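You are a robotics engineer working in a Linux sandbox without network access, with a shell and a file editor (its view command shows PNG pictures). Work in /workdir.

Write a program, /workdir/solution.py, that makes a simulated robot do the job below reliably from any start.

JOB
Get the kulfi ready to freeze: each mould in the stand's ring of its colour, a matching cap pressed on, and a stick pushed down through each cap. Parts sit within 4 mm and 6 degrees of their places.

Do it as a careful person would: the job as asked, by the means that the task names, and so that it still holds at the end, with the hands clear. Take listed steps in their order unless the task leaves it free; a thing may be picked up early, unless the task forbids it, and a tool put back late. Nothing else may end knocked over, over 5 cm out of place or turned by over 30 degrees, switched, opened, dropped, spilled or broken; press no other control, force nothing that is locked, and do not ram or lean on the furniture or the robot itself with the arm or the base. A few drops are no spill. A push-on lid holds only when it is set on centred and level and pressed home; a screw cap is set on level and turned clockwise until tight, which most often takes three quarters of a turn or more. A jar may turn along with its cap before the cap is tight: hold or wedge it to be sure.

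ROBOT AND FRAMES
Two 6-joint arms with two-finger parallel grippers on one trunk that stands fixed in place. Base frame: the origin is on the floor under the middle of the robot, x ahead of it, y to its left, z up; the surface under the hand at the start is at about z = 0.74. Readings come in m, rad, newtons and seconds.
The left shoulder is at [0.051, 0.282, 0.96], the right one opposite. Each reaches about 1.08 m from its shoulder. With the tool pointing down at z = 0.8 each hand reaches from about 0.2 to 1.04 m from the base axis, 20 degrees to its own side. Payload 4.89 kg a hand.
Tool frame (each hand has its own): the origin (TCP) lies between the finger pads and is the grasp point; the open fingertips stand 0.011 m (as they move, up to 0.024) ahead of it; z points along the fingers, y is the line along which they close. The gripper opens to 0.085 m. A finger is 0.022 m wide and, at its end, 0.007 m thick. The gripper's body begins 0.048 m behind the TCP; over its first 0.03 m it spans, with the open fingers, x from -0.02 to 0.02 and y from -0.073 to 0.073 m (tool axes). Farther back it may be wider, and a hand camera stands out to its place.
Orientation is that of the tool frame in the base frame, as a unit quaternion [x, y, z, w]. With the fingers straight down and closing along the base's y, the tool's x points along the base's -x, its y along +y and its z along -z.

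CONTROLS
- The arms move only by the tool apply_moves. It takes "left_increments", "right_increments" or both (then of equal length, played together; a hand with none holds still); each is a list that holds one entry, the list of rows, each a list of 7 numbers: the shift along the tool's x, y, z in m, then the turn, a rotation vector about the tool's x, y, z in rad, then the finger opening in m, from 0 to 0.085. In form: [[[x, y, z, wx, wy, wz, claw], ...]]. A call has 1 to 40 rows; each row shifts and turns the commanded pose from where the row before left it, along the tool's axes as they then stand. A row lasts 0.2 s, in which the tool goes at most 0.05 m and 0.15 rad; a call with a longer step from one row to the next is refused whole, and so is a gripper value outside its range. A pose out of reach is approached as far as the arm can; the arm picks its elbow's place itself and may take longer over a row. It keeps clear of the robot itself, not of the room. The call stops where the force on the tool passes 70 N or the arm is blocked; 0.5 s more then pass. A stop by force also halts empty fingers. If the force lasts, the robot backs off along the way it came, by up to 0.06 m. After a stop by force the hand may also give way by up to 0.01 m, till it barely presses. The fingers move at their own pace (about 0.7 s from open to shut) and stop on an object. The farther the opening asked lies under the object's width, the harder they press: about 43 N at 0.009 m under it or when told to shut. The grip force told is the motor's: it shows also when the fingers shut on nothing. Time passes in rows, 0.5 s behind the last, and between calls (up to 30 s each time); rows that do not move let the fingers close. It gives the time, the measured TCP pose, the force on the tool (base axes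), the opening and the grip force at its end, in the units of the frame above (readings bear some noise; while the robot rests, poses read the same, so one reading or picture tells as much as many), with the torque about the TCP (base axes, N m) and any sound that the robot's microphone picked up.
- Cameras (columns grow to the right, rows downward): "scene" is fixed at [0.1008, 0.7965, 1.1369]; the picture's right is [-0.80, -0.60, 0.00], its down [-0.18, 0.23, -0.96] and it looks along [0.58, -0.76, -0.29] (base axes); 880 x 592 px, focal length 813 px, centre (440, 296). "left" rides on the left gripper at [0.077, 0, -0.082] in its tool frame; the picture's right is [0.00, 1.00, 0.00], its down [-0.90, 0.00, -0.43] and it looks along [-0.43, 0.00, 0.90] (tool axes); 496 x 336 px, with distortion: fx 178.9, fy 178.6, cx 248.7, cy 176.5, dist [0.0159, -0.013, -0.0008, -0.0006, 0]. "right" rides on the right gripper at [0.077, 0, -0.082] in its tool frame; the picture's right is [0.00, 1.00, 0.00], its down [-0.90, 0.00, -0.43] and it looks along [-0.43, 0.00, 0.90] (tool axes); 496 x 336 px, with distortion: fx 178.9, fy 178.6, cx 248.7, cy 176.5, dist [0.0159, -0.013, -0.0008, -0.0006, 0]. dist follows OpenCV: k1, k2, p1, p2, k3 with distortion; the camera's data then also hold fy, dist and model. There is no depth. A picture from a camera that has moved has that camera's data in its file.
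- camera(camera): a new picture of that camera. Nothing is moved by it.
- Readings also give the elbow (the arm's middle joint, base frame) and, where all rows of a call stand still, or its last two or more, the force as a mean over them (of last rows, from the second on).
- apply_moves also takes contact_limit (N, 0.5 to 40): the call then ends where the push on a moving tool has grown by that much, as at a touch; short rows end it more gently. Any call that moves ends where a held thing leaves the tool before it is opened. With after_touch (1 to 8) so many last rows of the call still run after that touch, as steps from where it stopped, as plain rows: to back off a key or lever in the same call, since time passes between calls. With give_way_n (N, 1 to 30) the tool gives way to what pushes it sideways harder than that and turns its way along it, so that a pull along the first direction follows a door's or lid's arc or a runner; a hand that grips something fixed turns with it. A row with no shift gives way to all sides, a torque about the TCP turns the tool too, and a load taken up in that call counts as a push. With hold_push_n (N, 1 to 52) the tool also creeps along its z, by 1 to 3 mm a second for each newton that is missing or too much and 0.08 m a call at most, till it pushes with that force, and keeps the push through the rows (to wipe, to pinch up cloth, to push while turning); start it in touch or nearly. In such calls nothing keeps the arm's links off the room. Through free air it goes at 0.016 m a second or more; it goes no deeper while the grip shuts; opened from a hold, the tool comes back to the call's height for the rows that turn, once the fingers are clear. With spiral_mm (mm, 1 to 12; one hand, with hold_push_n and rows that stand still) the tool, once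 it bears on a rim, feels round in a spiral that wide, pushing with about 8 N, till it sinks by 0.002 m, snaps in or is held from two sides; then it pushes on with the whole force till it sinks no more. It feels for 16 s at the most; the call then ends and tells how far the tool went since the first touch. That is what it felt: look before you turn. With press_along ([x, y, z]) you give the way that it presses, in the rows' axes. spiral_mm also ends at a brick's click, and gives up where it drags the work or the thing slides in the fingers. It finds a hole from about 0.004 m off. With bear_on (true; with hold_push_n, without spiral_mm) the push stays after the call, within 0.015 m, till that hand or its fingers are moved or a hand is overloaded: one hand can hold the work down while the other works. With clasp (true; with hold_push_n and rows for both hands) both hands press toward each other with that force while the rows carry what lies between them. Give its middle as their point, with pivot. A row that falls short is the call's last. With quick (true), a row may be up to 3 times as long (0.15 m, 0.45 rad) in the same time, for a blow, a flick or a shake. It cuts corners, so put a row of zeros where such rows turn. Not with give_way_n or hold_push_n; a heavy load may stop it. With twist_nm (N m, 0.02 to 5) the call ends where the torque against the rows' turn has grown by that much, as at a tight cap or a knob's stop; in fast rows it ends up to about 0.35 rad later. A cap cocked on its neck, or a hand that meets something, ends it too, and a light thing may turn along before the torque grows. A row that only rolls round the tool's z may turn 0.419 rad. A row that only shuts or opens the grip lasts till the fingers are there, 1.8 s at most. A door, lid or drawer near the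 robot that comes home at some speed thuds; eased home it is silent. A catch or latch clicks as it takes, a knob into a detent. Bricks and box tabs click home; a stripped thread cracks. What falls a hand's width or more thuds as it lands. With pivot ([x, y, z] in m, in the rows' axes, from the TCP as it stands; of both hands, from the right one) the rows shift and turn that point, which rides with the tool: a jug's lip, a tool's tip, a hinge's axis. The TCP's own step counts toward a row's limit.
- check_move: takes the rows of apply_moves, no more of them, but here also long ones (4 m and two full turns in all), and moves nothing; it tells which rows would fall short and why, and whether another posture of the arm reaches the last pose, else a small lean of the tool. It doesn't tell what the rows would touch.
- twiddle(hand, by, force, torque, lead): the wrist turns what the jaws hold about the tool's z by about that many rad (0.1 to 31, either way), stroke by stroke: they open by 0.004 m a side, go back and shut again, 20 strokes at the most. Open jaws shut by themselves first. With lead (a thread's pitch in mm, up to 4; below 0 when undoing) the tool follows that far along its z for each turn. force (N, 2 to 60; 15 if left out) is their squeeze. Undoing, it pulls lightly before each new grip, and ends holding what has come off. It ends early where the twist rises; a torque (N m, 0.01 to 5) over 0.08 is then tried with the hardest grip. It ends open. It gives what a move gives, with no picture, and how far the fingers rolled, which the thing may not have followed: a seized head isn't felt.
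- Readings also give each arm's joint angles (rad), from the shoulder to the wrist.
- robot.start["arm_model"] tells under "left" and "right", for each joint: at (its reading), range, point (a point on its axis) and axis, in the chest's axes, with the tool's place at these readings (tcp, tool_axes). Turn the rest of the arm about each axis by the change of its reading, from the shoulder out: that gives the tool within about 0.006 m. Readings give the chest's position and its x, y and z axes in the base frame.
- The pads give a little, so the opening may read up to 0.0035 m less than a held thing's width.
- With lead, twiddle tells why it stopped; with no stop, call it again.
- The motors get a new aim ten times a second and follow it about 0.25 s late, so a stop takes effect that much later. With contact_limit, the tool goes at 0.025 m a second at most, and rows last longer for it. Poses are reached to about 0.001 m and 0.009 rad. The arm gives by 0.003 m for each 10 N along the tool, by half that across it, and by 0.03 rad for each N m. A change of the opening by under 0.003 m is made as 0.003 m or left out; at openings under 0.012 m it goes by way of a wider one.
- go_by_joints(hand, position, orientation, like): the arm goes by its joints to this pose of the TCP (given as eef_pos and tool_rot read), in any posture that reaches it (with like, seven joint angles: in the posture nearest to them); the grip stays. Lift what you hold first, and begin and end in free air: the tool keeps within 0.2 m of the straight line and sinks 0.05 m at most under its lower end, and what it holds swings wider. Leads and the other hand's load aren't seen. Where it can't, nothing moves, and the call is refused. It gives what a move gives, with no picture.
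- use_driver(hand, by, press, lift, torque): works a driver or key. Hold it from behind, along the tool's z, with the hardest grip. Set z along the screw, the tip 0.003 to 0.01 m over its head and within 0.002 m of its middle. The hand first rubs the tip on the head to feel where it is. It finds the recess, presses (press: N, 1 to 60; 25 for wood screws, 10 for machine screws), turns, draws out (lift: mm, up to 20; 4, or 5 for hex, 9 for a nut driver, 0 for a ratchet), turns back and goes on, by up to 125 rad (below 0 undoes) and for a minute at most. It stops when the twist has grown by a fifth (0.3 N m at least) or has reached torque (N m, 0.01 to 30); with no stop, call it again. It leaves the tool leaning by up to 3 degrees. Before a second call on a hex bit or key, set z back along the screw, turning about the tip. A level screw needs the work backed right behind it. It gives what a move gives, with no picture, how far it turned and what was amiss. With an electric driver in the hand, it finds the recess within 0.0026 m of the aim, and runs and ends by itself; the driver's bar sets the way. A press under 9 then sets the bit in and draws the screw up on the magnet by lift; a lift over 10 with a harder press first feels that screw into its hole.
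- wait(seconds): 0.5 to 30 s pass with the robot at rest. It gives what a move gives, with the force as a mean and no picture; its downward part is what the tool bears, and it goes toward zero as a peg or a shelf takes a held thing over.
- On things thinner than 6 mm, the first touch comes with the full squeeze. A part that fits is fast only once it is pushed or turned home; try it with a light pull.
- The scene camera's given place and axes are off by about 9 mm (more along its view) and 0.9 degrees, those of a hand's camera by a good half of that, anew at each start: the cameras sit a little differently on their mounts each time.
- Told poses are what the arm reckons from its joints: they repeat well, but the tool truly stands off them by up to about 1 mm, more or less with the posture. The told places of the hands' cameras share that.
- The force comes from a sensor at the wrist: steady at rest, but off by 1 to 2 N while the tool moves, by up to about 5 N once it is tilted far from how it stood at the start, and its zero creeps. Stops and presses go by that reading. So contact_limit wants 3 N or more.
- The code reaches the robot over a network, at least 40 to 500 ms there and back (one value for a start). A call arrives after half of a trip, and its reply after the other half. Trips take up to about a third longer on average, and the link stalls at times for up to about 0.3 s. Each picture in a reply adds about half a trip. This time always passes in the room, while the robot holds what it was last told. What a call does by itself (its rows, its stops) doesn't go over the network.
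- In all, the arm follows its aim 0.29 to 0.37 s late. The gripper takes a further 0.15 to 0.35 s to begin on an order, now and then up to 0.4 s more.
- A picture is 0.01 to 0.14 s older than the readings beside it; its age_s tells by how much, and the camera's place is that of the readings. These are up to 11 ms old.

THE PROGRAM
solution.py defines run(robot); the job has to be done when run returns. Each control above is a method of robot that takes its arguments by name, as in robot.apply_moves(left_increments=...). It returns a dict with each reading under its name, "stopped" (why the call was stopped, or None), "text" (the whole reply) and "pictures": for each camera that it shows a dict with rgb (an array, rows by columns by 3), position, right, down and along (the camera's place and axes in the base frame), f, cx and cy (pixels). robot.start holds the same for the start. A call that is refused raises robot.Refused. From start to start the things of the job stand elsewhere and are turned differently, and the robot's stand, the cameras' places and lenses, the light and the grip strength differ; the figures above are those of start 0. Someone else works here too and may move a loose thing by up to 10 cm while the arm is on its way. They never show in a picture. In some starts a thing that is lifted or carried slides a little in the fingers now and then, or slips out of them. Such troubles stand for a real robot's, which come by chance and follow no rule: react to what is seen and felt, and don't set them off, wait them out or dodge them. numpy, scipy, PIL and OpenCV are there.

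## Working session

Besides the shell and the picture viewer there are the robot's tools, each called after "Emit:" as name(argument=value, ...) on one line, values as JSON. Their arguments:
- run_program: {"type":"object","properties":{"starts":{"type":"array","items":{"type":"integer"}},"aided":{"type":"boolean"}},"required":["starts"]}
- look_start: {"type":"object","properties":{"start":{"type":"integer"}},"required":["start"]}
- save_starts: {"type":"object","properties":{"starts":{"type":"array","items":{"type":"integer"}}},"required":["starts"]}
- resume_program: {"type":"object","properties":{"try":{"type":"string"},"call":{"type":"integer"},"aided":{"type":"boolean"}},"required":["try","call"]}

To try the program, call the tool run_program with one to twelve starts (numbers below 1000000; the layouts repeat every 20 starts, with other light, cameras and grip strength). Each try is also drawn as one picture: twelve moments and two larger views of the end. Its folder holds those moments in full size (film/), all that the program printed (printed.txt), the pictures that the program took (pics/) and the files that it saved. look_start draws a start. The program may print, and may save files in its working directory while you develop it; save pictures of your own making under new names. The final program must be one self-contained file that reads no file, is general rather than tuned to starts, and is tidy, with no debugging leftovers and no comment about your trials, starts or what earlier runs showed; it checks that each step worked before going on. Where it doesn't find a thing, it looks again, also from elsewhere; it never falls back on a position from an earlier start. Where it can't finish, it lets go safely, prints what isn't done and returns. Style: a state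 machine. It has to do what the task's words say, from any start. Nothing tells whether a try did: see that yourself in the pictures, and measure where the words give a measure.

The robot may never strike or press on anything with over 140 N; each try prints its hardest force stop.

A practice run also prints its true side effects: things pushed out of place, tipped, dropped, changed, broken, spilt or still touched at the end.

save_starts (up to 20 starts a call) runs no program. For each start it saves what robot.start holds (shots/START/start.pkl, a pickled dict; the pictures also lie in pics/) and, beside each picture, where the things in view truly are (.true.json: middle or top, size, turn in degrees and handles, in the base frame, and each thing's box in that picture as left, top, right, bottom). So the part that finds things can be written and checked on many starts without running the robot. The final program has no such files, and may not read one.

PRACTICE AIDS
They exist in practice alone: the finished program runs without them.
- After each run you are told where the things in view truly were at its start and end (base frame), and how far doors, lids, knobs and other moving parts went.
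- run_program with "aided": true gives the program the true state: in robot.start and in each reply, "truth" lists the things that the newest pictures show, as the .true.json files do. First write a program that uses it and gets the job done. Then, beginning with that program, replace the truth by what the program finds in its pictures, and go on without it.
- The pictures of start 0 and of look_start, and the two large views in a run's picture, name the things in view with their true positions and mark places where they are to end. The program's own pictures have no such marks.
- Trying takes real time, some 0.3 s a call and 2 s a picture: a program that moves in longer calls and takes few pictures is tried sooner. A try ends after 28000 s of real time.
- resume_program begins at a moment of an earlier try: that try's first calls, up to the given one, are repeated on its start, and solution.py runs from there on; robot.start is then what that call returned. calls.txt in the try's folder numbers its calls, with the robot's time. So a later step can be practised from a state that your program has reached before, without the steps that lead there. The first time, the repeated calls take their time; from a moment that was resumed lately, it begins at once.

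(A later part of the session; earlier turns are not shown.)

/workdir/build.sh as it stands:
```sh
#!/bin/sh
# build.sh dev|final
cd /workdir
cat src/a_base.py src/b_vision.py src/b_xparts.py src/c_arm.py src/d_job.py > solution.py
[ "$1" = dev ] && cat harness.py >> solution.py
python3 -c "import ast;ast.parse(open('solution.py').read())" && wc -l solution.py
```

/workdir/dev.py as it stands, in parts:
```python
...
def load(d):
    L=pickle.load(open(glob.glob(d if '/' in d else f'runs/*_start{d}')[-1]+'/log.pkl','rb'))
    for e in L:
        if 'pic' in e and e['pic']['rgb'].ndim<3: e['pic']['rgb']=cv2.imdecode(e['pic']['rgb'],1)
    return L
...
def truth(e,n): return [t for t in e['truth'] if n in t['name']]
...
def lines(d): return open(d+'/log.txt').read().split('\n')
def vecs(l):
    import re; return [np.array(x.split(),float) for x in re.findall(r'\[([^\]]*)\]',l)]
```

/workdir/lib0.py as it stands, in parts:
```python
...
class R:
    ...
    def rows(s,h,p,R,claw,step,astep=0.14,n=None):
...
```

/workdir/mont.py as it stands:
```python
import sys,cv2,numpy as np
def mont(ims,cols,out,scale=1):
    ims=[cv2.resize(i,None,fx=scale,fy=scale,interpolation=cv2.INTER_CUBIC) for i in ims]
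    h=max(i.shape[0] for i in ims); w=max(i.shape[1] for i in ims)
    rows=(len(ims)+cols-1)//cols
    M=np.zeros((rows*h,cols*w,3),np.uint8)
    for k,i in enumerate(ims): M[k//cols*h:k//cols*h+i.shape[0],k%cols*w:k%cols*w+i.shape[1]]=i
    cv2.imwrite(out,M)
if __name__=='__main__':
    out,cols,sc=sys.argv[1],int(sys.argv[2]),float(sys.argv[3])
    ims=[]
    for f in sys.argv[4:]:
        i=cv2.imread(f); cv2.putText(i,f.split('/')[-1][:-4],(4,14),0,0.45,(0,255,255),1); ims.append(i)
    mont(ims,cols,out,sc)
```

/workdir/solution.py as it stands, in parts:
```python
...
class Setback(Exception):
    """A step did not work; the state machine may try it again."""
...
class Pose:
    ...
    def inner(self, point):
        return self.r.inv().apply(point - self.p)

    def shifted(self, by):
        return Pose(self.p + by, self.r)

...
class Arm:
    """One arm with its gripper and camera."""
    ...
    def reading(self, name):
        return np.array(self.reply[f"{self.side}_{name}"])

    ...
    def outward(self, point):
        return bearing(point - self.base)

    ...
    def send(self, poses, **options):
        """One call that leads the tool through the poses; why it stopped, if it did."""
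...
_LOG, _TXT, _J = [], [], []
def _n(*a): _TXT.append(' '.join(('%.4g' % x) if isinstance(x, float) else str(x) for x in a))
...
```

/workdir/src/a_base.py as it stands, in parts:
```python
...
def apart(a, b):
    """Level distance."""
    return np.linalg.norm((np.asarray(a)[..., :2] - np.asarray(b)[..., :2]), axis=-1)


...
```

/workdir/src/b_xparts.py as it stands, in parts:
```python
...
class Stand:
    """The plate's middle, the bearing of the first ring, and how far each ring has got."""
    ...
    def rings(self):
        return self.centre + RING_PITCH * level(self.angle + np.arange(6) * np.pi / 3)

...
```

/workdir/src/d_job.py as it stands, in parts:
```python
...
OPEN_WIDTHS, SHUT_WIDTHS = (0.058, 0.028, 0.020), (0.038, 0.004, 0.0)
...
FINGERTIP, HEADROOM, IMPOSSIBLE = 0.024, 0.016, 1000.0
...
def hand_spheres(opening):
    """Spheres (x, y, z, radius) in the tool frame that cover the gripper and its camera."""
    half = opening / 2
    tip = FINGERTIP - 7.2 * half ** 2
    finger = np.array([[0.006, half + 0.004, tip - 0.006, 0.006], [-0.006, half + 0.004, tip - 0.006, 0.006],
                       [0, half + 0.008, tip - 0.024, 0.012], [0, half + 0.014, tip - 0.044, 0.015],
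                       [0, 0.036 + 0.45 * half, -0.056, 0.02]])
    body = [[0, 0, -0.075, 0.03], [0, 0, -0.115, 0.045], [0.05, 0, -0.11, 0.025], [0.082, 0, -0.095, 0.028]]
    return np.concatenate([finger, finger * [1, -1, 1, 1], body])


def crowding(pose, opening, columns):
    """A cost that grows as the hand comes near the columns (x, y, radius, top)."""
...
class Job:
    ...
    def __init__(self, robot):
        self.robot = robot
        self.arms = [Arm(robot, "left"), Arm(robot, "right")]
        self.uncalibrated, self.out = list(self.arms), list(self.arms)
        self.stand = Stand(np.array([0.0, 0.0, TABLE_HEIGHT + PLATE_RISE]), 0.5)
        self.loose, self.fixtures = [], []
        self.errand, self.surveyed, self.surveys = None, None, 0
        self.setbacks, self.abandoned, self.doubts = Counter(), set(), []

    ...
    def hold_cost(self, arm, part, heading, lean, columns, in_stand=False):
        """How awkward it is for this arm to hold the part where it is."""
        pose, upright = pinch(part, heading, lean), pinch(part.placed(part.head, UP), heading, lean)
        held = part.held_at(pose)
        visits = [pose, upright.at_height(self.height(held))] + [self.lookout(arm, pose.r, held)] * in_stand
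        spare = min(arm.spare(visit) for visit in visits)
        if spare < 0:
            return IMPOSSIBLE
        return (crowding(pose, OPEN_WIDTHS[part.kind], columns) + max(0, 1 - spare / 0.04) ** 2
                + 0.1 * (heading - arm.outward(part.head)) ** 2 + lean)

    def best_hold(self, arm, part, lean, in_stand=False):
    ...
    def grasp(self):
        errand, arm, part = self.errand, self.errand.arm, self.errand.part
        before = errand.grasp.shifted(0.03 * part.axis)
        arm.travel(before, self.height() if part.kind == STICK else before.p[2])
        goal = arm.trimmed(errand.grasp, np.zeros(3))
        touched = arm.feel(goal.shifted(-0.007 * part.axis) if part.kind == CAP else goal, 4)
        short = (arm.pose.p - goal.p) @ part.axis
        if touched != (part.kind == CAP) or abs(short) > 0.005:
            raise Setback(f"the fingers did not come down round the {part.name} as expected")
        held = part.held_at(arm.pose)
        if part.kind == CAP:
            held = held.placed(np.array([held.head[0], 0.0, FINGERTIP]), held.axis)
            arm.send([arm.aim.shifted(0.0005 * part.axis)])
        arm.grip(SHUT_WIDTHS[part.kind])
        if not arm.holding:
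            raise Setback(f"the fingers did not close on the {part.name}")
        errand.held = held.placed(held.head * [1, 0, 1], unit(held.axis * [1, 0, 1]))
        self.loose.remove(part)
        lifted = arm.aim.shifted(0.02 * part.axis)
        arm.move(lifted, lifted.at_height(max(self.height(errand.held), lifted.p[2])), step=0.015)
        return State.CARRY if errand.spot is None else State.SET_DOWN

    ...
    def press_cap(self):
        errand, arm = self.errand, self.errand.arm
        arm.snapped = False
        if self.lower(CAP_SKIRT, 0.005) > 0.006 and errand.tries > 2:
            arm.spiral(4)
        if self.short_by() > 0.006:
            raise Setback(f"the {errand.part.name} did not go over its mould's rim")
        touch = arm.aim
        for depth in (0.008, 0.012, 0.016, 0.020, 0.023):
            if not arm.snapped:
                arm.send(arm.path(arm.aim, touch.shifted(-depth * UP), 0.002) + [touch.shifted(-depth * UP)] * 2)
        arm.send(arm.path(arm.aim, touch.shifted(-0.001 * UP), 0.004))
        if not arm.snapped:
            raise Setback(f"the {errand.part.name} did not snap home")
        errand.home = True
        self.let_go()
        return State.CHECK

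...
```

```bash
cd /workdir && cat > t9.py <<'E'
from dev import *
import re
for d in sorted(glob.glob('runs/011_*')):
    L=load(d); ls=lines(d)
    for i,l in enumerate(ls):
        if not l.startswith('PRESS_CAP'): continue
        j=max(k for k in range(i) if ls[k].startswith('  look')); e=L[int(ls[j].split()[1])]
        fs=[x for x in ls[j:i] if 'fit_stand' in x][-1]
        vs=vecs(fs); da=np.radians(float(fs.split()[-1]))
        st=Stand(vs[0],e['stand'][1]+da); ring=st.rings()[e['ring']]
        M=truth(e,'kulfi mould'); 
        if not M: continue
        m=min(M,key=lambda t:apart(t['centre'],ring)); dm=(np.array(m['centre'])-ring)[:2]*1000
        mh=[x for x in ls[j:i] if 'measure_held' in x][-1]; v=vecs(mh); eh=v[2] if len(v)>2 else None
        k=i+1
        while not re.match('^[A-Z]',ls[k]): k+=1
        blk='\n'.join(ls[i:k]); res='CAUGHT' if 'did not go over' in blk else 'spiral' if 'spiral' in blk else 'ok'
        f=[x for x in ls[i:k] if 'feel True' in x]
        print(d[-2:],e['cam'][0],e['ring'],'mould-ring',dm.round(1),'tilt',m['tilt'],'held err',eh,'net',None if eh is None else (dm+eh[:2]).round(1),res, vecs(f[0])[1][2] if f else '', vecs(f[0])[2] if f else '')
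E
python3 t9.py 2>&1 | cut -c1-170 | head -100
```

```text
t0 r 0 mould-ring [0.5 0.8] tilt 0 held err [-0.8 -1.2  0.9] net [-0.3 -0.4] ok 7.3 [ 0.5 -0.3  1.2]
t0 r 1 mould-ring [0.6 0.8] tilt 0 held err [-1.4 -0.1  0.3] net [-0.8  0.7] ok 7.3 [-0.5  0.6  1.1]
t0 r 2 mould-ring [-0.7  1.2] tilt 0 held err None net None ok 6.7 [0.2 0.2 1.6]
t0 r 3 mould-ring [-0.3  1. ] tilt 0 held err None net None CAUGHT 15.5 [0.1 0.5 0.9]
t0 r 3 mould-ring [-0.5  0.8] tilt 0 held err None net None ok 6.5 [0.1 0.6 1.4]
t0 r 4 mould-ring [-1.2  1.6] tilt 0 held err None net None ok 7.1 [-0.5  0.2  0.9]
21 r 2 mould-ring [-0.4  1.1] tilt 0 held err None net None ok 7.8 [0.1 0.  1.6]
21 r 4 mould-ring [-0.7  1.2] tilt 0 held err None net None CAUGHT 16.4 [-0.2  0.   0.2]
21 r 4 mould-ring [-0.6  1.1] tilt 0 held err None net None ok 6.9 [ 0.1 -0.2  1.3]
21 r 3 mould-ring [ 0.  -0.5] tilt 0 held err None net None CAUGHT 16.7 [-0.4 -0.1  0.4]
21 r 3 mould-ring [ 0.  -0.4] tilt 0 held err None net None CAUGHT 16.4 [-0.1 -0.1  1.1]
21 r 3 mould-ring [-0.1 -0.6] tilt 0 held err None net None spiral 16.8 [-0.3  0.4  1.2]
21 r 5 mould-ring [-0.3  1.4] tilt 0 held err [-1.2  0.1  1.2] net [-1.5  1.5] CAUGHT 15.7 [-0.1 -0.4  0.9]
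21 r 5 mould-ring [-0.4  1.4] tilt 0 held err [-0.4 -0.   1.1] net [-0.8  1.4] CAUGHT 15.8 [0.5 0.  1. ]
21 r 5 mould-ring [-0.3  1.8] tilt 0 held err [-1.2 -0.3  1.2] net [-1.5  1.5] ok 6.3 [0.5 0.  1.3]
21 l 0 mould-ring [-0.6  0.2] tilt 0 held err [-0.7  0.7  1.4] net [-1.3  0.9] CAUGHT 16.5 [ 0.1  0.  -0.2]
21 l 0 mould-ring [0.5 0.1] tilt 0 held err [-0.9 -0.2  1.9] net [-0.4 -0.1] ok 7.5 [0.  0.1 1.5]
21 l 1 mould-ring [0.  0.3] tilt 0 held err [0.1 0.6 0.7] net [0.1 0.9] ok 6.4 [0.4 0.4 2.1]
22 r 2 mould-ring [-0.7  1.8] tilt 0 held err None net None ok 6.9 [ 1.1 -0.7  1. ]
22 r 4 mould-ring [-0.4 -0.2] tilt 0 held err None net None ok 7.5 [ 0.6 -0.6  1.6]
22 r 3 mould-ring [-0.7  1.5] tilt 0 held err None net None ok 7.3 [ 1.2 -0.3  0.5]
22 r 5 mould-ring [0.5 0.2] tilt 0 held err [ 0.7 -0.7  0.9] net [ 1.2 -0.5] ok 7.8 [ 1.2 -0.5  1.6]
22 l 0 mould-ring [-0.2  0.8] tilt 0 held err [ 0.6 -0.2  1. ] net [0.4 0.6] ok 7.8 [-0.8 -0.1  1.8]
22 l 1 mould-ring [-0.6 -0.7] tilt 0 held err [-0.   0.4  1. ] net [-0.6 -0.3] ok 7.9 [-0.4  0.2  1.1]
25 r 2 mould-ring [-1.2 -2.4] tilt 0 held err None net None ok 8.0 [ 0.5 -0.1  0.7]
25 r 3 mould-ring [-0.5 -0.6] tilt 0 held err None net None ok 7.6 [-0.4 -0.2  0.1]
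25 r 4 mould-ring [-0.4 -1.2] tilt 0 held err None net None ok 8.1 [-0.3 -0.7  2.4]
25 r 5 mould-ring [-2.2 -2. ] tilt 0 held err [-0.4  1.5  0.5] net [-2.6 -0.5] CAUGHT 16.0 [-0.1 -0.5  0.7]
25 r 5 mould-ring [-2.3 -2.2] tilt 0 held err [-0.1  1.1  1.4] net [-2.4 -1.1] CAUGHT 15.9 [ 0.5 -0.3 -0.1]
25 r 5 mould-ring [-2.3 -1.1] tilt 0 held err [-0.5  1.6  0.9] net [-2.8  0.5] ok 8.2 [ 0.8 -0.8  1. ]
25 l 0 mould-ring [-0.5  0.3] tilt 0 held err [-1.  -0.2  1.5] net [-1.5  0.1] ok 7.7 [-0.2 -0.2  1.8]
25 r 1 mould-ring [-1.2 -1.3] tilt 0 held err [0.4 1.7 0.5] net [-0.8  0.4] CAUGHT 14.4 [ 0.7 -0.6  0.1]
25 l 1 mould-ring [0.  0.3] tilt 0 held err [ 0.7 -0.3  1. ] net [ 0.7 -0. ] ok 8.3 [ 0.  -0.4  2.2]
28 r 2 mould-ring [0.1 0.2] tilt 0 held err [ 2.1 -1.3  0.3] net [ 2.2 -1.1] CAUGHT 17.3 [-0.5  0.   1.5]
28 r 2 mould-ring [-0.1  0.5] tilt 0 held err [ 1.4 -1.6  0.6] net [ 1.3 -1.1] CAUGHT 16.8 [-0.2  0.4  1.5]
28 r 2 mould-ring [0.2 0.2] tilt 0 held err [ 1.2 -1.   0.7] net [ 1.4 -0.8] spiral 15.7 [-0.1  0.1  0.9]
28 r 3 mould-ring [0.4 1. ] tilt 0 held err [ 2.  -2.1  1.4] net [ 2.4 -1.1] CAUGHT 16.6 [-0.3  0.5  1.8]
28 r 3 mould-ring [0.4 0.8] tilt 0 held err [ 1.8 -2.4  1.3] net [ 2.2 -1.6] CAUGHT 17.3 [-0.9  0.1  1.3]
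28 r 3 mould-ring [0.4 0.7] tilt 0 held err [ 2.1 -2.4  1. ] net [ 2.5 -1.7] spiral 17.1 [-0.6  0.   1.2]
28 r 4 mould-ring [-1.1  0.6] tilt 0 held err [ 0.  -0.9  1.1] net [-1.1 -0.3] CAUGHT 17.0 [-0.1  0.1  0.8]
28 r 4 mould-ring [-1.1  0.5] tilt 0 held err [ 0.4 -1.2  1. ] net [-0.7 -0.7] CAUGHT 14.7 [-0.1  0.5  1.4]
28 r 4 mould-ring [-0.9  0.5] tilt 0 held err [ 0.7 -0.9  1. ] net [-0.2 -0.4] ok 7.4 [-0.5  0.4  2.6]
28 l 0 mould-ring [ 0.9 -0.5] tilt 0 held err None net None CAUGHT 17.2 [ 0.9 -0.7 -0.2]
28 l 0 mould-ring [ 0.9 -0.6] tilt 0 held err None net None ok 8.0 [ 0.9 -1.   1.2]
28 l 1 mould-ring [0.7 0.2] tilt 0 held err None net None CAUGHT 17.3 [ 0.8 -0.4 -0.2]
28 l 1 mould-ring [0.7 0.2] tilt 0 held err None net None ok 7.4 [ 0.8 -0.2  0.9]
28 l 5 mould-ring [-0.1 -0.9] tilt 0 held err None net None CAUGHT 16.6 [ 0.6 -0.8  0.6]
28 l 5 mould-ring [-0.2  0.4] tilt 0 held err None net None CAUGHT 15.7 [ 0.9 -0.1 -0.8]
28 l 5 mould-ring [0.1 0.5] tilt 0 held err None net None spiral 16.0 [ 0.8 -0.6 -0.3]
31 l 0 mould-ring [-1.2  0.1] tilt 0 held err [-0.6  0.4  2.5] net [-1.8  0.5] ok 7.9 [0.  0.3 1.4]
31 l 1 mould-ring [-1.1  0.3] tilt 0 held err None net None ok 7.5 [0.  0.5 1.1]
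31 l 5 mould-ring [0.6 0. ] tilt 0 held err None net None ok 8.5 [0.  0.2 0.2]
31 l 2 mould-ring [0.2 0.5] tilt 0 held err [-0.8  1.   2.4] net [-0.6  1.5] CAUGHT 17.0 [0.4 0.3 0. ]
31 l 2 mould-ring [0.1 0.9] tilt 0 held err [-0.7  0.1  2.5] net [-0.6  1. ] CAUGHT 15.6 [ 0.3  0.3 -0.3]
31 l 2 mould-ring [0.2 0.5] tilt 0 held err [-1.8  0.4  3.1] net [-1.6  0.9] spiral 16.7 [ 0.2 -0.1  0.4]
31 l 4 mould-ring [-0.4 -0.4] tilt 0 held err [-0.6  0.4  2.4] net [-1.  0.] ok 8.1 [0.2 0.6 1.4]
31 l 3 mould-ring [-0.6 -0.3] tilt 0 held err None net None CAUGHT 15.0 [0.1 0.3 0.4]
31 l 3 mould-ring [-0.5 -0.4] tilt 0 held err None net None CAUGHT 15.4 [ 0.2 -0.1  0.8]
31 l 3 mould-ring [-0.5 -0.3] tilt 0 held err None net None spiral 16.2 [0.2 0.1 0.2]
33 r 0 mould-ring [-0.4  0.2] tilt 0 held err [ 0.1 -0.7  0.5] net [-0.3 -0.5] ok 7.7 [ 0.7 -0.1  1.3]
33 r 1 mould-ring [-1.  -0.6] tilt 0 held err None net None ok 8.6 [ 0.3 -0.2  1.4]
33 r 4 mould-ring [-0.4 -0.7] tilt 0 held err [-0.6 -0.2  1.1] net [-1.  -0.9] CAUGHT 18.0 [ 0.7 -0.4 -0.3]
33 r 4 mould-ring [-0.5 -0.8] tilt 0 held err [-0.5 -0.2  0.4] net [-1. -1.] ok 7.3 [ 0.6 -0.3  0. ]
33 r 2 mould-ring [-1.   0.4] tilt 0 held err [-0.3 -0.5  1.3] net [-1.3 -0.1] ok 8.2 [ 0.7 -0.6  1.3]
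33 r 3 mould-ring [-0.4 -0.2] tilt 0 held err None net None ok 6.8 [ 0.4 -0.5  0.9]
33 r 5 mould-ring [-1.3 -0.4] tilt 0 held err None net None CAUGHT 15.4 [ 0.7 -0.6  1. ]
33 r 5 mould-ring [-1.4 -0.4] tilt 0 held err None net None ok 6.9 [ 0.6 -0.7  1.1]
35 r 2 mould-ring [ 1.4 -0.4] tilt 0 held err None net None ok 7.7 [ 0.  -0.6  1.1]
35 r 3 mould-ring [-0.6  0.4] tilt 0 held err [-0.2 -1.3  0.7] net [-0.8 -0.9] CAUGHT 17.2 [-0.4  0.3  0.9]
35 r 3 mould-ring [-0.7  0.5] tilt 0 held err [-0.7 -1.9  1. ] net [-1.4 -1.4] CAUGHT 17.3 [ 0.6 -0.3  0.9]
35 r 3 mould-ring [-0.5  0.2] tilt 0 held err [-0.5 -1.   1.5] net [-1.  -0.8] ok 8.3 [0.  0.3 1.6]
35 r 4 mould-ring [-0.8  0.9] tilt 0 held err None net None ok 7.1 [ 0.5 -0.1  2.8]
35 r 0 mould-ring [0.2 0.1] tilt 0 held err None net None ok 6.9 [0.4 0.1 1.2]
35 r 1 mould-ring [0.2 0.5] tilt 0 held err [-0.9  0.5  0.6] net [-0.7  1. ] ok 6.9 [0.2 0.7 1.3]
35 r 5 mould-ring [ 0.1 -1.3] tilt 0 held err [-0.4 -0.4  0.6] net [-0.3 -1.7] CAUGHT 14.4 [ 0.2 -0.1 -0.4]
35 r 5 mould-ring [ 0.3 -0. ] tilt 0 held err [-0.5  0.   0.2] net [-0.2 -0. ] CAUGHT 13.7 [ 0.3 -0.6 -0.8]
35 r 5 mould-ring [ 0.4 -0.5] tilt 0 held err [-0.4  0.5  0.1] net [-0. -0.] ok 6.6 [ 0.6 -0.9  3. ]
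37 r 4 mould-ring [0.8 0.2] tilt 0 held err [-0.9  0.4  0.3] net [-0.1  0.6] ok 7.3 [0.9 0.3 1.3]
37 r 3 mould-ring [ 0.8 -0.9] tilt 0 held err None net None CAUGHT 16.6 [0.2 0.6 0.9]
37 r 3 mould-ring [ 0.7 -0.8] tilt 0 held err None net None CAUGHT 17.2 [0.7 0.4 1. ]
37 r 3 mould-ring [ 0.8 -0.8] tilt 0 held err None net None spiral 17.1 [1.1 0.5 0.3]
37 r 2 mould-ring [ 0.6 -0.9] tilt 0 held err None net None ok 7.4 [ 1.1 -0.2  1.4]
37 r 5 mould-ring [1.  1.2] tilt 0 held err [-0.4 -0.6  0.1] net [0.6 0.6] ok 7.0 [ 0.9 -0.3  1.4]
37 l 0 mould-ring [-0.5  0. ] tilt 0 held err [-0.7  1.   1.9] net [-1.2  1. ] ok 8.0 [ 0.9  0.7 -0.2]
37 l 1 mould-ring [0. 0.] tilt 0 held err None net None ok 7.4 [0.5 0.2 0.9]
38 r 5 mould-ring [0.8 0.3] tilt 0 held err None net None ok 8.1 [-0.2  1.   1.2]
38 r 2 mould-ring [0.7 0.5] tilt 0 held err [ 0.1 -0.8  0.9] net [ 0.8 -0.3] ok 7.0 [-0.6  0.6  0.9]
38 r 3 mould-ring [-0.6 -0.1] tilt 0 held err None net None CAUGHT 16.3 [-0.5  0.6  1.1]
38 r 3 mould-ring [-0.5 -0.2] tilt 0 held err None net None ok 6.9 [-0.6  0.8  1.7]
38 r 0 mould-ring [ 0.7 -0.5] tilt 0 held err [-0.6 -0.8  0.9] net [ 0.1 -1.3] ok 6.7 [-0.3  0.3  2. ]
38 r 1 mould-ring [-0.3  0. ] tilt 0 held err None net None ok 6.7 [0.  0.6 1.3]
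38 r 4 mould-ring [-1.6  0.7] tilt 0 held err [ 0.1 -0.7  0.1] net [-1.5  0. ] ok 7.5 [-0.5  0.8  1.9]
```

```bash
cd /workdir && grep -h -B2 -A6 "spiral \[" runs/011_start28/log.txt runs/011_start31/log.txt | cut -c1-420 | head -50
```

```text
    feel True [0.5626 0.2516 0.8813] left [0.5 0.6 15.7] F [-0.1  0.1  0.9]
    send None stopped in row 3 (right hand): it sank and bears again, or is held from two sides; the commanded pose is now the measured one [0.5643 0.2505 0.8723] [-0.2 -0.5  2.6]
    spiral [0.5643 0.2505 0.8723] [-0.2 -0.5  2.6] 222]|the right tool went since the first touch: [0.0017, -0.0012, -0.0085]|chest position: [-0.0, 0.0, 0.9601]|chest axes: [[1.0, 0.0, 0.0], [0.0, 1.0, 0.0], [0.0, 0.0, 1.0]]|stopped in row 3 (right hand): it sank and bears again, or is held from two sides; the commanded pose is now the measured one
    send None None [0.5646 0.2506 0.8719] [-1.7 -1.7 15.8]
    send snap None [0.5646 0.2504 0.8713] [-2.9 -2.8 21.9]
    grip 0.028 0.0283 0.1
CHECK t 449.4 call 227
  look 60 right [0.5636 0.252  0.9192]
    fit_stand sup 0.91/162 [0.6182 0.2232 0.8177] d [0.1 0.4 -0.0] -0.2
--
    feel True [0.5671 0.1901 0.8822] left [0.2 0.0 17.1] F [-0.6  0.   1.2]
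    send None stopped in row 3 (right hand): it sank and bears again, or is held from two sides; the commanded pose is now the measured one [0.5692 0.19   0.8724] [-0.7 -0.5  2.6]
    spiral [0.5692 0.19   0.8724] [-0.7 -0.5  2.6] 222]|the right tool went since the first touch: [0.0025, -0.0001, -0.0085]|chest position: [-0.0, 0.0, 0.9601]|chest axes: [[1.0, 0.0, 0.0], [0.0, 1.0, 0.0], [0.0, 0.0, 1.0]]|stopped in row 3 (right hand): it sank and bears again, or is held from two sides; the commanded pose is now the measured one
    send None None [0.5695 0.1901 0.872 ] [-2.9 -2.7 16.7]
    send snap None [0.5694 0.1898 0.871 ] [-3.9 -4.6 22.9]
    grip 0.028 0.0279 0.1
CHECK t 523.9 call 267
  look 66 right [0.5669 0.1898 0.9186]
    fit_stand sup 0.86/166 [0.6195 0.2235 0.8178] d [0.8 0.6 0.0] -0.2
--
    feel False [0.6742 0.1967 0.8829] left [0.4 1.1 -0.2] F [ 0.4 -0.5  0.2]
    feel True [0.6739 0.1968 0.8796] left [0.1 1.2 16.0] F [ 0.8 -0.6 -0.3]
    spiral [0.675  0.1966 0.8717] [-1.   0.   8.8] -0.0589, -0.3161, 1.3551]|left joints allow a turn about the tool's z of: [2.793, -3.142]|the left tool went since the first touch: [0.0007, 0.0002, 0.0]|chest position: [-0.0002, 0.0, 0.9601]|chest axes: [[1.0, 0.0, 0.0002], [0.0, 1.0, 0.0], [-0.0002, 0.0, 1.0]]|stops so far: 1, the hardest at 70 N
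    send snap None [0.6751 0.1967 0.8707] [-5.1 -0.4 21.2]
    grip 0.028 0.0279 0
CHECK t 899.8 call 467
  look 103 left [0.6741 0.1965 0.9186]
    fit_stand sup 0.94/121 [0.6205 0.2269 0.8174] d [1.7 2.1 -0.1] -2.1
    fit_part 1 orange cap sup 0.89/56 [0.6743 0.1951 0.8459] d [-0.2 -1.4 -0.0] tilt 0.5 
--
    feel True [0.6638 0.3426 0.8814] left [1.0 -0.3 16.7] F [ 0.2 -0.1  0.4]
    send None stopped in row 3 (left hand): it sank and bears again, or is held from two sides; the commanded pose is now the measured one [0.6624 0.3427 0.8733] [0.1 0.3 1.5]
    spiral [0.6624 0.3427 0.8733] [0.1 0.3 1.5] 142]|the left tool went since the first touch: [-0.0013, -0.0001, -0.0079]|chest position: [-0.0, 0.0001, 0.96]|chest axes: [[1.0, 0.0, 0.0], [0.0, 1.0, 0.0], [0.0, 0.0, 1.0]]|stopped in row 3 (left hand): it sank and bears again, or is held from two sides; the commanded pose is now the measured one
    send snap None [0.6624 0.3427 0.8719] [-4.8  1.  17. ]
    grip 0.028 0.0277 0
CHECK t 603.3 call 302
  look 72 left [0.6635 0.3425 0.9191]
    fit_stand sup 0.84/171 [0.7151 0.3088 0.8185] d [-0.1 -0.4 -0.0] -0.1
    fit_part 1 orange cap sup 0.83/58 [0.6634 0.3423 0.847 ] d [0.6 0.1 -0.0] tilt 0.2 err [-0.6 0.3 0.5] ttilt 0
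--
    feel True [0.661  0.2794 0.8816] left [0.3 -1.5 16.2] F [0.2 0.1 0.2]
    send None stopped in row 3 (left hand): it sank and bears again, or is held from two sides; the commanded pose is now the measured one [0.6602 0.2803 0.8734] [0.3 0.1 0.8]
    spiral [0.6602 0.2803 0.8734] [0.3 0.1 0.8] -3.142]|the left tool went since the first touch: [-0.0012, 0.001, -0.008]|chest position: [-0.0, 0.0001, 0.96]|chest axes: [[1.0, 0.0, 0.0], [0.0, 1.0, 0.0], [0.0, 0.0, 1.0]]|stopped in row 3 (left hand): it sank and bears again, or is held from two sides; the commanded pose is now the measured one
    send None None [0.6606 0.2804 0.873 ] [-3.2  1.  17.7]
    send snap None [0.6605 0.2804 0.8718] [-5.3  1.4 24.9]
    grip 0.028 0.0281 0
CHECK t 727.9 call 366
  look 82 left [0.6616 0.2813 0.9197]
    fit_stand sup 0.81/167 [0.7159 0.3086 0.8186] d [0.4 -0.5 0.0] 0.0
```

View /workdir/start0/pics/000_scene.png

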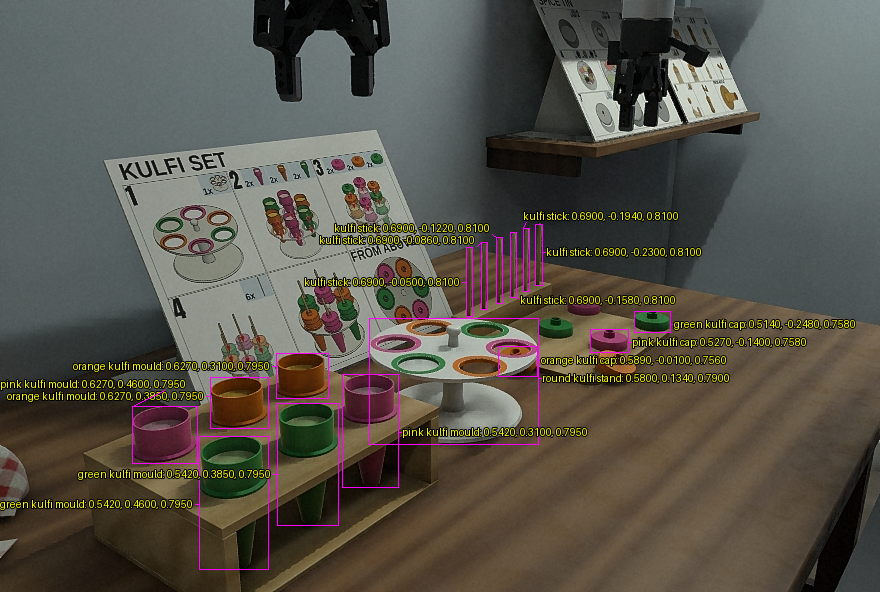

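```bash
cd /workdir && grep -n -B14 -A14 "70 N\|force on the tool" runs/011_start28/log.txt | cut -c1-260 | head -44; grep -n "stop" runs/011_start28/calls.txt | head -3 | cut -c1-300
```

```text
367-  look 72 right [0.6223 0.1623 0.9191]
368-    fit_stand sup 0.76/172 [0.6195 0.2238 0.818 ] d [0.6 0.4 0.0] 0.2
369-    fit_part 1 green cap sup 0.86/56 [0.6225 0.1604 0.8464] d [-0.3 -1.5 -0.1] tilt 0.8 err [0.5 -1.6 -0.1] ttilt 0
370-CHOOSE t 598 call 308
371-    choose right orange cap ring 5 lean 0 None
372-EXAMINE t 598 call 308
373-  look 73 right [0.6173 0.0173 0.9195]
374-    feel False [0.5551 0.0808 0.8247] left [1.1 -0.1 -0.4] F [-0.4  0.5  0.5]
375-  look 74 right [0.5551 0.0808 0.8247]
376-    fit_part 2 orange cap sup 0.93/154 [0.5597 0.0753 0.756 ] d [-0.2 -0.3 -0.9] tilt 12.8 
377-    fit_part 1 orange cap sup 0.87/76 [0.5597 0.0752 0.7559] d [-0.0 -0.1 -0.1] tilt 12.8 
378-GRASP t 609.7 call 313
379-    trimmed [-0.1 -0.2 0.0]
380-    feel True [0.5558 0.0789 0.7808] left [-0.8 1.6 8.3] F [-0.6  0.8  1.1]
381:    send None stopped in row 1 (right hand): the force on the tool passed its limit at 70 N (the readings are from after the stop); the commanded pose is now the measured one [0.5554 0.0789 0.7813] [-1.   0.4  0.6]
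382-    grip 0.004 0.0148 35.3
383-CARRY t 621.7 call 320
384-  look 75 right [0.6634 0.1978 0.925 ]
385-    fit_stand sup 0.84/211 [0.6192 0.2233 0.818 ] d [-0.3 -0.5 -0.0] -0.2
386-!! Setback('the orange cap is no longer in the hand')
387-RECOVER t 625.1 call 322
388-    grip 0.028 0.0276 0
389-LOCATE t 628.2 call 324
390-  look 76 left [0.5861 0.1999 1.03  ]
391-    fit_stand sup 0.82/225 [0.6183 0.2245 0.818 ] d [-3.7 -0.5 0.0] 0.3
392-CHECK t 638.4 call 329
393-  look 77 right [0.6735 0.1967 0.9189]
394-    fit_stand sup 0.82/175 [0.6188 0.224  0.818 ] d [0.5 -0.5 0.0] -0.1
395-    fit_part 1 orange cap sup 0.19/57 [0.6767 0.1938 0.8465] d [2.6 -2.1 -0.1] tilt 0.3 
--
530-    feel False [0.6736 0.1975 0.883 ] left [-0.2 0.6 -0.4] F [0.3 0.  0. ]
531-    feel True [0.6736 0.1971 0.8796] left [-0.2 0.2 15.7] F [ 0.9 -0.1 -0.8]
532-!! Setback("the orange cap did not go over its mould's rim")
533-RECOVER t 863.5 call 454
534-CARRY t 865.1 call 455
535-  look 102 left [0.6668 0.2082 0.9246]
536-    fit_stand sup 0.88/192 [0.6188 0.2248 0.8175] d [-0.1 -0.1 0.0] -0.0
537-    fit_part 1 orange cap sup 0.68/44 [0.6657 0.2083 0.902 ] d [-0.5 0.1 0.3] tilt 2.5 
538-    measure_held [1.0 -0.2 22.6] [1.5 -0.4 35.1] w 0.0141 
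539-PRESS_CAP t 866.2 call 457
540-    feel False [0.6742 0.1968 0.889 ] left [0.2 0.5 -0.1] F [ 0.7 -0.2 -0.7]
541-    trimmed [-0.2 -0.6 0.0]
542-    feel False [0.6742 0.1967 0.8829] left [0.4 1.1 -0.2] F [ 0.4 -0.5  0.2]
543-    feel True [0.6739 0.1968 0.8796] left [0.1 1.2 16.0] F [ 0.8 -0.6 -0.3]
```

```bash
cd /workdir && cp -r src src_v1 && python3 - <<'E'
import re
p='src/d_job.py'; s=open(p).read()
s=s.replace("""    body = [[0, 0, -0.075, 0.03], [0, 0, -0.115, 0.045], [0.05, 0, -0.11, 0.025], [0.082, 0, -0.095, 0.028]]
""","""    body = [[0, 0, -0.075, 0.03], [0, 0, -0.115, 0.045], [-0.05, 0, -0.095, 0.023],
            [0.05, 0, -0.11, 0.025], [0.082, 0, -0.095, 0.028]]
""")
s=s.replace("""        if spare < 0:
            return IMPOSSIBLE
        return (crowding(pose, OPEN_WIDTHS[part.kind], columns) + max(0, 1 - spare / 0.04) ** 2
                + 0.1 * (heading - arm.outward(part.head)) ** 2 + lean)
""","""        if spare < (-0.006 if self.held else 0.0):
            return IMPOSSIBLE
        failures = sum(apart(pose.p, old.p) < 0.02 and (old.r.inv() * pose.r).magnitude() < 0.5 for old in self.failed_grasps)
        return (crowding(pose, OPEN_WIDTHS[part.kind], columns) + max(0, 1 - spare / 0.04) ** 2
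                + 0.1 * (heading - arm.outward(part.head)) ** 2 + lean + 2 * failures)
""")
s=s.replace("self.loose, self.fixtures = [], []","self.loose, self.fixtures, self.failed_grasps = [], [], []")
s=s.replace("""abs(short) > 0.005:
            raise""","""abs(short) > 0.005:
            self.failed_grasps.append(goal)
            raise""")
s=s.replace("arm.send([arm.aim.shifted(0.0005 * part.axis)])","arm.send([arm.aim.shifted(0.0012 * part.axis)] * 2)")
s=s.replace("> 0.006 and errand.tries > 2:","> 0.006:")
open(p,'w').write(s)
E
cat > exp_drop.py <<'E'

# ---- drop experiment
_D = dict(left=None, p=__P__, rng=np.random.default_rng())
_send3 = Arm.send
def _send4(self, poses, **k):
    e = _J[0].errand
    if _D['left'] is not None and e and e.held and not k.get('hold_push_n'):
        pts = np.array([self.aim.p] + [p.p for p in poses]); run_ = np.cumsum(np.linalg.norm(np.diff(pts, axis=0), axis=1))
        if run_[-1] > _D['left']:
            i = int(np.argmax(run_ > _D['left'])); _D['left'] = None
            poses = poses[:i + 3]; rows, last = [], self.aim; wide = float(self.reading('grip_width')) + 0.009
            for j, pose in enumerate(poses):
                rows.append([*last.inner(pose.p).tolist(), *(last.r.inv() * pose.r).as_rotvec().tolist(), float(self.opening) if j < i else max(wide, 0.016)]); last = pose
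            self.reply = self.robot.apply_moves(**{f"{self.side}_increments": [rows]}); self.aim = last; self.opening = max(wide, 0.016)
            self.reply = self.robot.wait(seconds=1.0)
            _n('    DROP', e.part.name, 'at', poses[i].p, self.reply.get('heard'), self.reply['clock'])
            raise Setback('drop')
        _D['left'] -= run_[-1]
    return _send3(self, poses, **k)
Arm.send = _send4
_grasp0 = Job.grasp
def _grasp1(self):
    k = self.errand.part.kind
    _D['left'] = _D['rng'].uniform(*((0.09, 0.5), (0.05, 0.55), (0.11, 0.55))[k]) if _D['rng'].random() < _D['p'][k] else None
    return _grasp0(self)
Job.grasp = _grasp1
__X__
E
cat > mkexp.sh <<'E'
#!/bin/sh
# mkexp.sh "(pm,pc,ps)" "extra python"
./build.sh dev >/dev/null; python3 - "$1" "$2" <<'F'
import sys
open('solution.py','a').write(open('exp_drop.py').read().replace('__P__',sys.argv[1]).replace('__X__',sys.argv[2].replace('\\n','\n')))
import ast; ast.parse(open('solution.py').read())
F
E
chmod +x mkexp.sh; ./mkexp.sh "(0.55,0.7,0.0)" "Job.SURVEYS_IN_VAIN=0\nJob.SETBACKS_PER_STEP=3\n_ch=Job.choose\nJob.choose=lambda s: State.DONE if s.kind>=STICK else _ch(s)\nprint=_n"; tail -5 solution.py
```

```text
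Job.SURVEYS_IN_VAIN=0
Job.SETBACKS_PER_STEP=3
_ch=Job.choose
Job.choose=lambda s: State.DONE if s.kind>=STICK else _ch(s)
print=_n
```

Emit:
run_program(starts=[41,42,43,44,45,46], aided=true)

```text
start 41: the program ran to its end; ended at 1045 s after 560 calls; force stops 0; side effects: kulfi mould was dropped, not set down; kulfi mould was dropped, not set down; kulfi mould was dropped, not set down; picture: runs/012_start41/film.png
truly, at the start (base frame, m): round kulfi stand middle [0.58, 0.239, 0.79], turned -90.0 degrees; green kulfi mould middle [0.542, 0.56, 0.795], turned -90.0 degrees; kulfi stick middle [0.69, 0.05, 0.81], turned -90.0 degrees; orange kulfi mould middle [0.627, 0.485, 0.795], turned -90.0 degrees; kulfi stick middle [0.69, 0.014, 0.81], turned -90.0 degrees; pink kulfi mould middle [0.542, 0.41, 0.795], turned -90.0 degrees; kulfi stick middle [0.69, -0.022, 0.81], turned -90.0 degrees; green kulfi mould middle [0.542, 0.485, 0.795], turned -90.0 degrees; kulfi stick middle [0.69, -0.058, 0.81], turned -90.0 degrees; orange kulfi mould middle [0.627, 0.41, 0.795], turned -90.0 degrees; kulfi stick middle [0.69, -0.094, 0.81], turned -90.0 degrees; pink kulfi mould middle [0.627, 0.56, 0.795], turned -90.0 degrees; kulfi stick middle [0.69, -0.13, 0.81], turned -90.0 degrees; green kulfi cap middle [0.48, -0.15, 0.755], turned 116.0 degrees; orange kulfi cap middle [0.643, 0.092, 0.755], turned -72.0 degrees; pink kulfi cap middle [0.497, -0.025, 0.758], turned 161.0 degrees
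truly, at the end (base frame, m): round kulfi stand middle [0.578, 0.233, 0.79], turned -96.0 degrees; green kulfi mould middle [0.543, 0.56, 0.795], turned -87.0 degrees; kulfi stick middle [0.69, 0.05, 0.81], turned -90.0 degrees; orange kulfi mould middle [0.627, 0.197, 0.795], turned -153.0 degrees; kulfi stick middle [0.69, 0.014, 0.81], turned -90.0 degrees; pink kulfi mould middle [0.521, 0.209, 0.795], turned 176.0 degrees; kulfi stick middle [0.69, -0.022, 0.81], turned -90.0 degrees; green kulfi mould middle [0.606, 0.331, 0.757], turned -109.0 degrees; kulfi stick middle [0.69, -0.058, 0.81], turned -90.0 degrees; orange kulfi mould middle [0.53, 0.269, 0.795], turned -103.0 degrees; kulfi stick middle [0.69, -0.094, 0.81], turned -90.0 degrees; pink kulfi mould middle [0.745, 0.151, 0.79], turned -126.0 degrees; kulfi stick middle [0.69, -0.13, 0.81], turned -90.0 degrees; green kulfi cap middle [0.48, -0.15, 0.755], turned 116.0 degrees; orange kulfi cap middle [0.638, 0.123, 0.75], turned -60.0 degrees; pink kulfi cap middle [0.521, 0.209, 0.844], turned -116.0 degrees

start 42: the program ran to its end; ended at 1259 s after 606 calls; force stops 1, the hardest at 79 N; side effects: none; picture: runs/012_start42/film.png
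truly, at the start (base frame, m): round kulfi stand middle [0.634, 0.217, 0.79], turned -86.0 degrees; green kulfi mould middle [0.588, 0.566, 0.795], turned -87.0 degrees; kulfi stick middle [0.74, 0.042, 0.81], turned -86.0 degrees; orange kulfi mould middle [0.677, 0.496, 0.795], turned -87.0 degrees; kulfi stick middle [0.743, 0.006, 0.81], turned -86.0 degrees; pink kulfi mould middle [0.596, 0.416, 0.795], turned -87.0 degrees; kulfi stick middle [0.745, -0.029, 0.81], turned -86.0 degrees; green kulfi mould middle [0.592, 0.491, 0.795], turned -87.0 degrees; kulfi stick middle [0.748, -0.065, 0.81], turned -86.0 degrees; orange kulfi mould middle [0.681, 0.421, 0.795], turned -87.0 degrees; kulfi stick middle [0.75, -0.101, 0.81], turned -86.0 degrees; pink kulfi mould middle [0.673, 0.571, 0.795], turned -87.0 degrees; kulfi stick middle [0.753, -0.137, 0.81], turned -86.0 degrees; green kulfi cap middle [0.589, -0.137, 0.758], turned 94.0 degrees; orange kulfi cap middle [0.669, 0.021, 0.758], turned 139.0 degrees; pink kulfi cap middle [0.584, -0.059, 0.758], turned 94.0 degrees
truly, at the end (base frame, m):

start 43: the program ran to its end; ended at 902 s after 499 calls; force stops 0; side effects: none; picture: runs/012_start43/film.png
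truly, at the start (base frame, m): round kulfi stand middle [0.544, 0.154, 0.79], turned -92.0 degrees; green kulfi mould middle [0.542, 0.51, 0.795], turned -90.0 degrees; kulfi stick middle [0.69, 0.0, 0.81], turned -90.0 degrees; orange kulfi mould middle [0.627, 0.435, 0.795], turned -90.0 degrees; kulfi stick middle [0.69, -0.036, 0.81], turned -90.0 degrees; pink kulfi mould middle [0.542, 0.36, 0.795], turned -90.0 degrees; kulfi stick middle [0.69, -0.072, 0.81], turned -90.0 degrees; green kulfi mould middle [0.542, 0.435, 0.795], turned -90.0 degrees; kulfi stick middle [0.69, -0.108, 0.81], turned -90.0 degrees; orange kulfi mould middle [0.627, 0.36, 0.795], turned -90.0 degrees; kulfi stick middle [0.69, -0.144, 0.81], turned -90.0 degrees; pink kulfi mould middle [0.627, 0.51, 0.795], turned -90.0 degrees; kulfi stick middle [0.69, -0.18, 0.81], turned -90.0 degrees; green kulfi cap middle [0.491, -0.204, 0.755], turned 113.0 degrees; orange kulfi cap middle [0.607, -0.012, 0.758], turned 90.0 degrees; pink kulfi cap middle [0.514, -0.086, 0.758], turned -147.0 degrees
truly, at the end (base frame, m): round kulfi stand middle [0.544, 0.153, 0.79], turned -93.0 degrees; green kulfi mould middle [0.547, 0.215, 0.795], turned 177.0 degrees; kulfi stick middle [0.69, 0.0, 0.81], turned -90.0 degrees; orange kulfi mould middle [0.627, 0.437, 0.795], turned -70.0 degrees; kulfi stick middle [0.69, -0.036, 0.81], turned -90.0 degrees; pink kulfi mould middle [0.49, 0.126, 0.795], turned -58.0 degrees; kulfi stick middle [0.69, -0.072, 0.81], turned -90.0 degrees; green kulfi mould middle [0.56, 0.268, 0.789], turned -131.0 degrees; kulfi stick middle [0.69, -0.108, 0.81], turned -90.0 degrees; orange kulfi mould middle [0.596, 0.119, 0.795], turned -141.0 degrees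; kulfi stick middle [0.69, -0.144, 0.81], turned -90.0 degrees; pink kulfi mould middle [0.599, 0.182, 0.795], turned -152.0 degrees; kulfi stick middle [0.69, -0.18, 0.81], turned -90.0 degrees; green kulfi cap middle [0.545, 0.095, 0.832], turned 136.0 degrees; orange kulfi cap middle [0.596, 0.119, 0.844], turned 80.0 degrees; pink kulfi cap middle [0.6, 0.181, 0.845], turned -132.0 degrees

start 44: the program ran to its end; ended at 906 s after 445 calls; force stops 0; side effects: none; picture: runs/012_start44/film.png
truly, at the start (base frame, m): round kulfi stand middle [0.581, 0.184, 0.79], turned -89.0 degrees; green kulfi mould middle [0.536, 0.522, 0.795], turned -89.0 degrees; kulfi stick middle [0.691, -0.005, 0.81], turned -91.0 degrees; orange kulfi mould middle [0.623, 0.449, 0.795], turned -89.0 degrees; kulfi stick middle [0.69, -0.041, 0.81], turned -91.0 degrees; pink kulfi mould middle [0.539, 0.372, 0.795], turned -89.0 degrees; kulfi stick middle [0.69, -0.077, 0.81], turned -91.0 degrees; green kulfi mould middle [0.538, 0.447, 0.795], turned -89.0 degrees; kulfi stick middle [0.689, -0.113, 0.81], turned -91.0 degrees; orange kulfi mould middle [0.624, 0.374, 0.795], turned -89.0 degrees; kulfi stick middle [0.688, -0.149, 0.81], turned -91.0 degrees; pink kulfi mould middle [0.621, 0.524, 0.795], turned -89.0 degrees; kulfi stick middle [0.687, -0.185, 0.81], turned -91.0 degrees; green kulfi cap middle [0.482, -0.211, 0.755], turned 66.0 degrees; orange kulfi cap middle [0.641, 0.005, 0.758], turned -67.0 degrees; pink kulfi cap middle [0.531, -0.115, 0.758], turned 70.0 degrees
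truly, at the end (base frame, m): round kulfi stand middle [0.586, 0.184, 0.79], turned -87.0 degrees; green kulfi mould middle [0.534, 0.495, 0.835], turned 179.0 degrees; kulfi stick middle [0.691, -0.005, 0.81], turned -91.0 degrees; orange kulfi mould middle [0.641, 0.157, 0.795], turned -141.0 degrees; kulfi stick middle [0.69, -0.041, 0.81], turned -91.0 degrees; pink kulfi mould middle [0.532, 0.179, 0.833], turned -1.0 degrees; kulfi stick middle [0.69, -0.077, 0.81], turned -91.0 degrees; green kulfi mould middle [0.752, 0.293, 0.757], turned 127.0 degrees; kulfi stick middle [0.689, -0.113, 0.81], turned -91.0 degrees; orange kulfi mould middle [0.361, 0.24, 0.757], turned -32.0 degrees; kulfi stick middle [0.688, -0.149, 0.81], turned -91.0 degrees; pink kulfi mould middle [0.638, 0.218, 0.795], turned -147.0 degrees; kulfi stick middle [0.687, -0.185, 0.81], turned -91.0 degrees; green kulfi cap middle [0.482, -0.211, 0.755], turned 66.0 degrees; orange kulfi cap middle [0.641, 0.004, 0.758], turned -67.0 degrees; pink kulfi cap middle [0.627, 0.194, 0.854], turned 93.0 degrees

start 45: the program ran to its end; ended at 1090 s after 542 calls; force stops 0; side effects: none; picture: runs/012_start45/film.png
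truly, at the start (base frame, m): round kulfi stand middle [0.688, 0.146, 0.79], turned -87.0 degrees; green kulfi mould middle [0.634, 0.465, 0.795], turned -86.0 degrees; kulfi stick middle [0.79, -0.05, 0.81], turned -90.0 degrees; orange kulfi mould middle [0.725, 0.396, 0.795], turned -86.0 degrees; kulfi stick middle [0.79, -0.086, 0.81], turned -90.0 degrees; pink kulfi mould middle [0.646, 0.315, 0.795], turned -86.0 degrees; kulfi stick middle [0.79, -0.122, 0.81], turned -90.0 degrees; green kulfi mould middle [0.64, 0.39, 0.795], turned -86.0 degrees; kulfi stick middle [0.79, -0.158, 0.81], turned -90.0 degrees; orange kulfi mould middle [0.73, 0.321, 0.795], turned -86.0 degrees; kulfi stick middle [0.79, -0.194, 0.81], turned -90.0 degrees; pink kulfi mould middle [0.719, 0.471, 0.795], turned -86.0 degrees; kulfi stick middle [0.79, -0.23, 0.81], turned -90.0 degrees; green kulfi cap middle [0.837, -0.173, 0.755], turned 82.0 degrees; orange kulfi cap middle [0.718, -0.008, 0.755], turned 5.0 degrees; pink kulfi cap middle [0.792, -0.001, 0.754], turned 89.0 degrees
truly, at the end (base frame, m): round kulfi stand middle [0.689, 0.147, 0.79], turned -87.0 degrees; green kulfi mould middle [0.684, 0.209, 0.795], turned -94.0 degrees; kulfi stick middle [0.79, -0.05, 0.81], turned -90.0 degrees; orange kulfi mould middle [0.744, 0.119, 0.795], turned 178.0 degrees; kulfi stick middle [0.79, -0.086, 0.81], turned -90.0 degrees; pink kulfi mould middle [0.74, 0.18, 0.795], turned -66.0 degrees; kulfi stick middle [0.79, -0.122, 0.81], turned -90.0 degrees; green kulfi mould middle [0.693, 0.085, 0.795], turned -87.0 degrees; kulfi stick middle [0.79, -0.158, 0.81], turned -90.0 degrees; orange kulfi mould middle [0.633, 0.175, 0.795], turned -88.0 degrees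; kulfi stick middle [0.79, -0.194, 0.81], turned -90.0 degrees; pink kulfi mould middle [0.636, 0.114, 0.795], turned -120.0 degrees; kulfi stick middle [0.79, -0.23, 0.81], turned -90.0 degrees; green kulfi cap middle [0.871, -0.198, 0.75], turned 60.0 degrees; orange kulfi cap middle [0.665, 0.038, 0.75], turned -179.0 degrees; pink kulfi cap middle [0.74, 0.18, 0.844], turned 6.0 degrees

start 46: the program ran to its end; ended at 827 s after 476 calls; force stops 0; side effects: none; picture: runs/012_start46/film.png
truly, at the start (base frame, m): round kulfi stand middle [0.545, 0.139, 0.79], turned -99.0 degrees; green kulfi mould middle [0.553, 0.469, 0.795], turned -92.0 degrees; kulfi stick middle [0.69, -0.05, 0.81], turned -90.0 degrees; orange kulfi mould middle [0.635, 0.39, 0.795], turned -92.0 degrees; kulfi stick middle [0.69, -0.086, 0.81], turned -90.0 degrees; pink kulfi mould middle [0.547, 0.319, 0.795], turned -92.0 degrees; kulfi stick middle [0.69, -0.122, 0.81], turned -90.0 degrees; green kulfi mould middle [0.55, 0.394, 0.795], turned -92.0 degrees; kulfi stick middle [0.69, -0.158, 0.81], turned -90.0 degrees; orange kulfi mould middle [0.632, 0.315, 0.795], turned -92.0 degrees; kulfi stick middle [0.69, -0.194, 0.81], turned -90.0 degrees; pink kulfi mould middle [0.638, 0.465, 0.795], turned -92.0 degrees; kulfi stick middle [0.69, -0.23, 0.81], turned -90.0 degrees; green kulfi cap middle [0.504, -0.234, 0.758], turned -145.0 degrees; orange kulfi cap middle [0.608, -0.016, 0.757], turned -99.0 degrees; pink kulfi cap middle [0.527, -0.14, 0.758], turned 90.0 degrees
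truly, at the end (base frame, m): round kulfi stand middle [0.544, 0.137, 0.79], turned -98.0 degrees; green kulfi mould middle [0.607, 0.216, 0.757], turned -85.0 degrees; kulfi stick middle [0.69, -0.05, 0.81], turned -90.0 degrees; orange kulfi mould middle [0.495, 0.175, 0.795], turned -74.0 degrees; kulfi stick middle [0.69, -0.086, 0.81], turned -90.0 degrees; pink kulfi mould middle [0.602, 0.16, 0.795], turned -76.0 degrees; kulfi stick middle [0.69, -0.122, 0.81], turned -90.0 degrees; green kulfi mould middle [0.459, 0.009, 0.789], turned -32.0 degrees; kulfi stick middle [0.69, -0.158, 0.81], turned -90.0 degrees; orange kulfi mould middle [0.636, 0.157, 0.757], turned -137.0 degrees; kulfi stick middle [0.69, -0.194, 0.81], turned -90.0 degrees; pink kulfi mould middle [0.707, 0.183, 0.757], turned -116.0 degrees; kulfi stick middle [0.69, -0.23, 0.81], turned -90.0 degrees; green kulfi cap middle [0.504, -0.234, 0.758], turned -145.0 degrees; orange kulfi cap middle [0.608, -0.016, 0.757], turned -99.0 degrees; pink kulfi cap middle [0.602, 0.16, 0.844], turned 107.0 degrees
```

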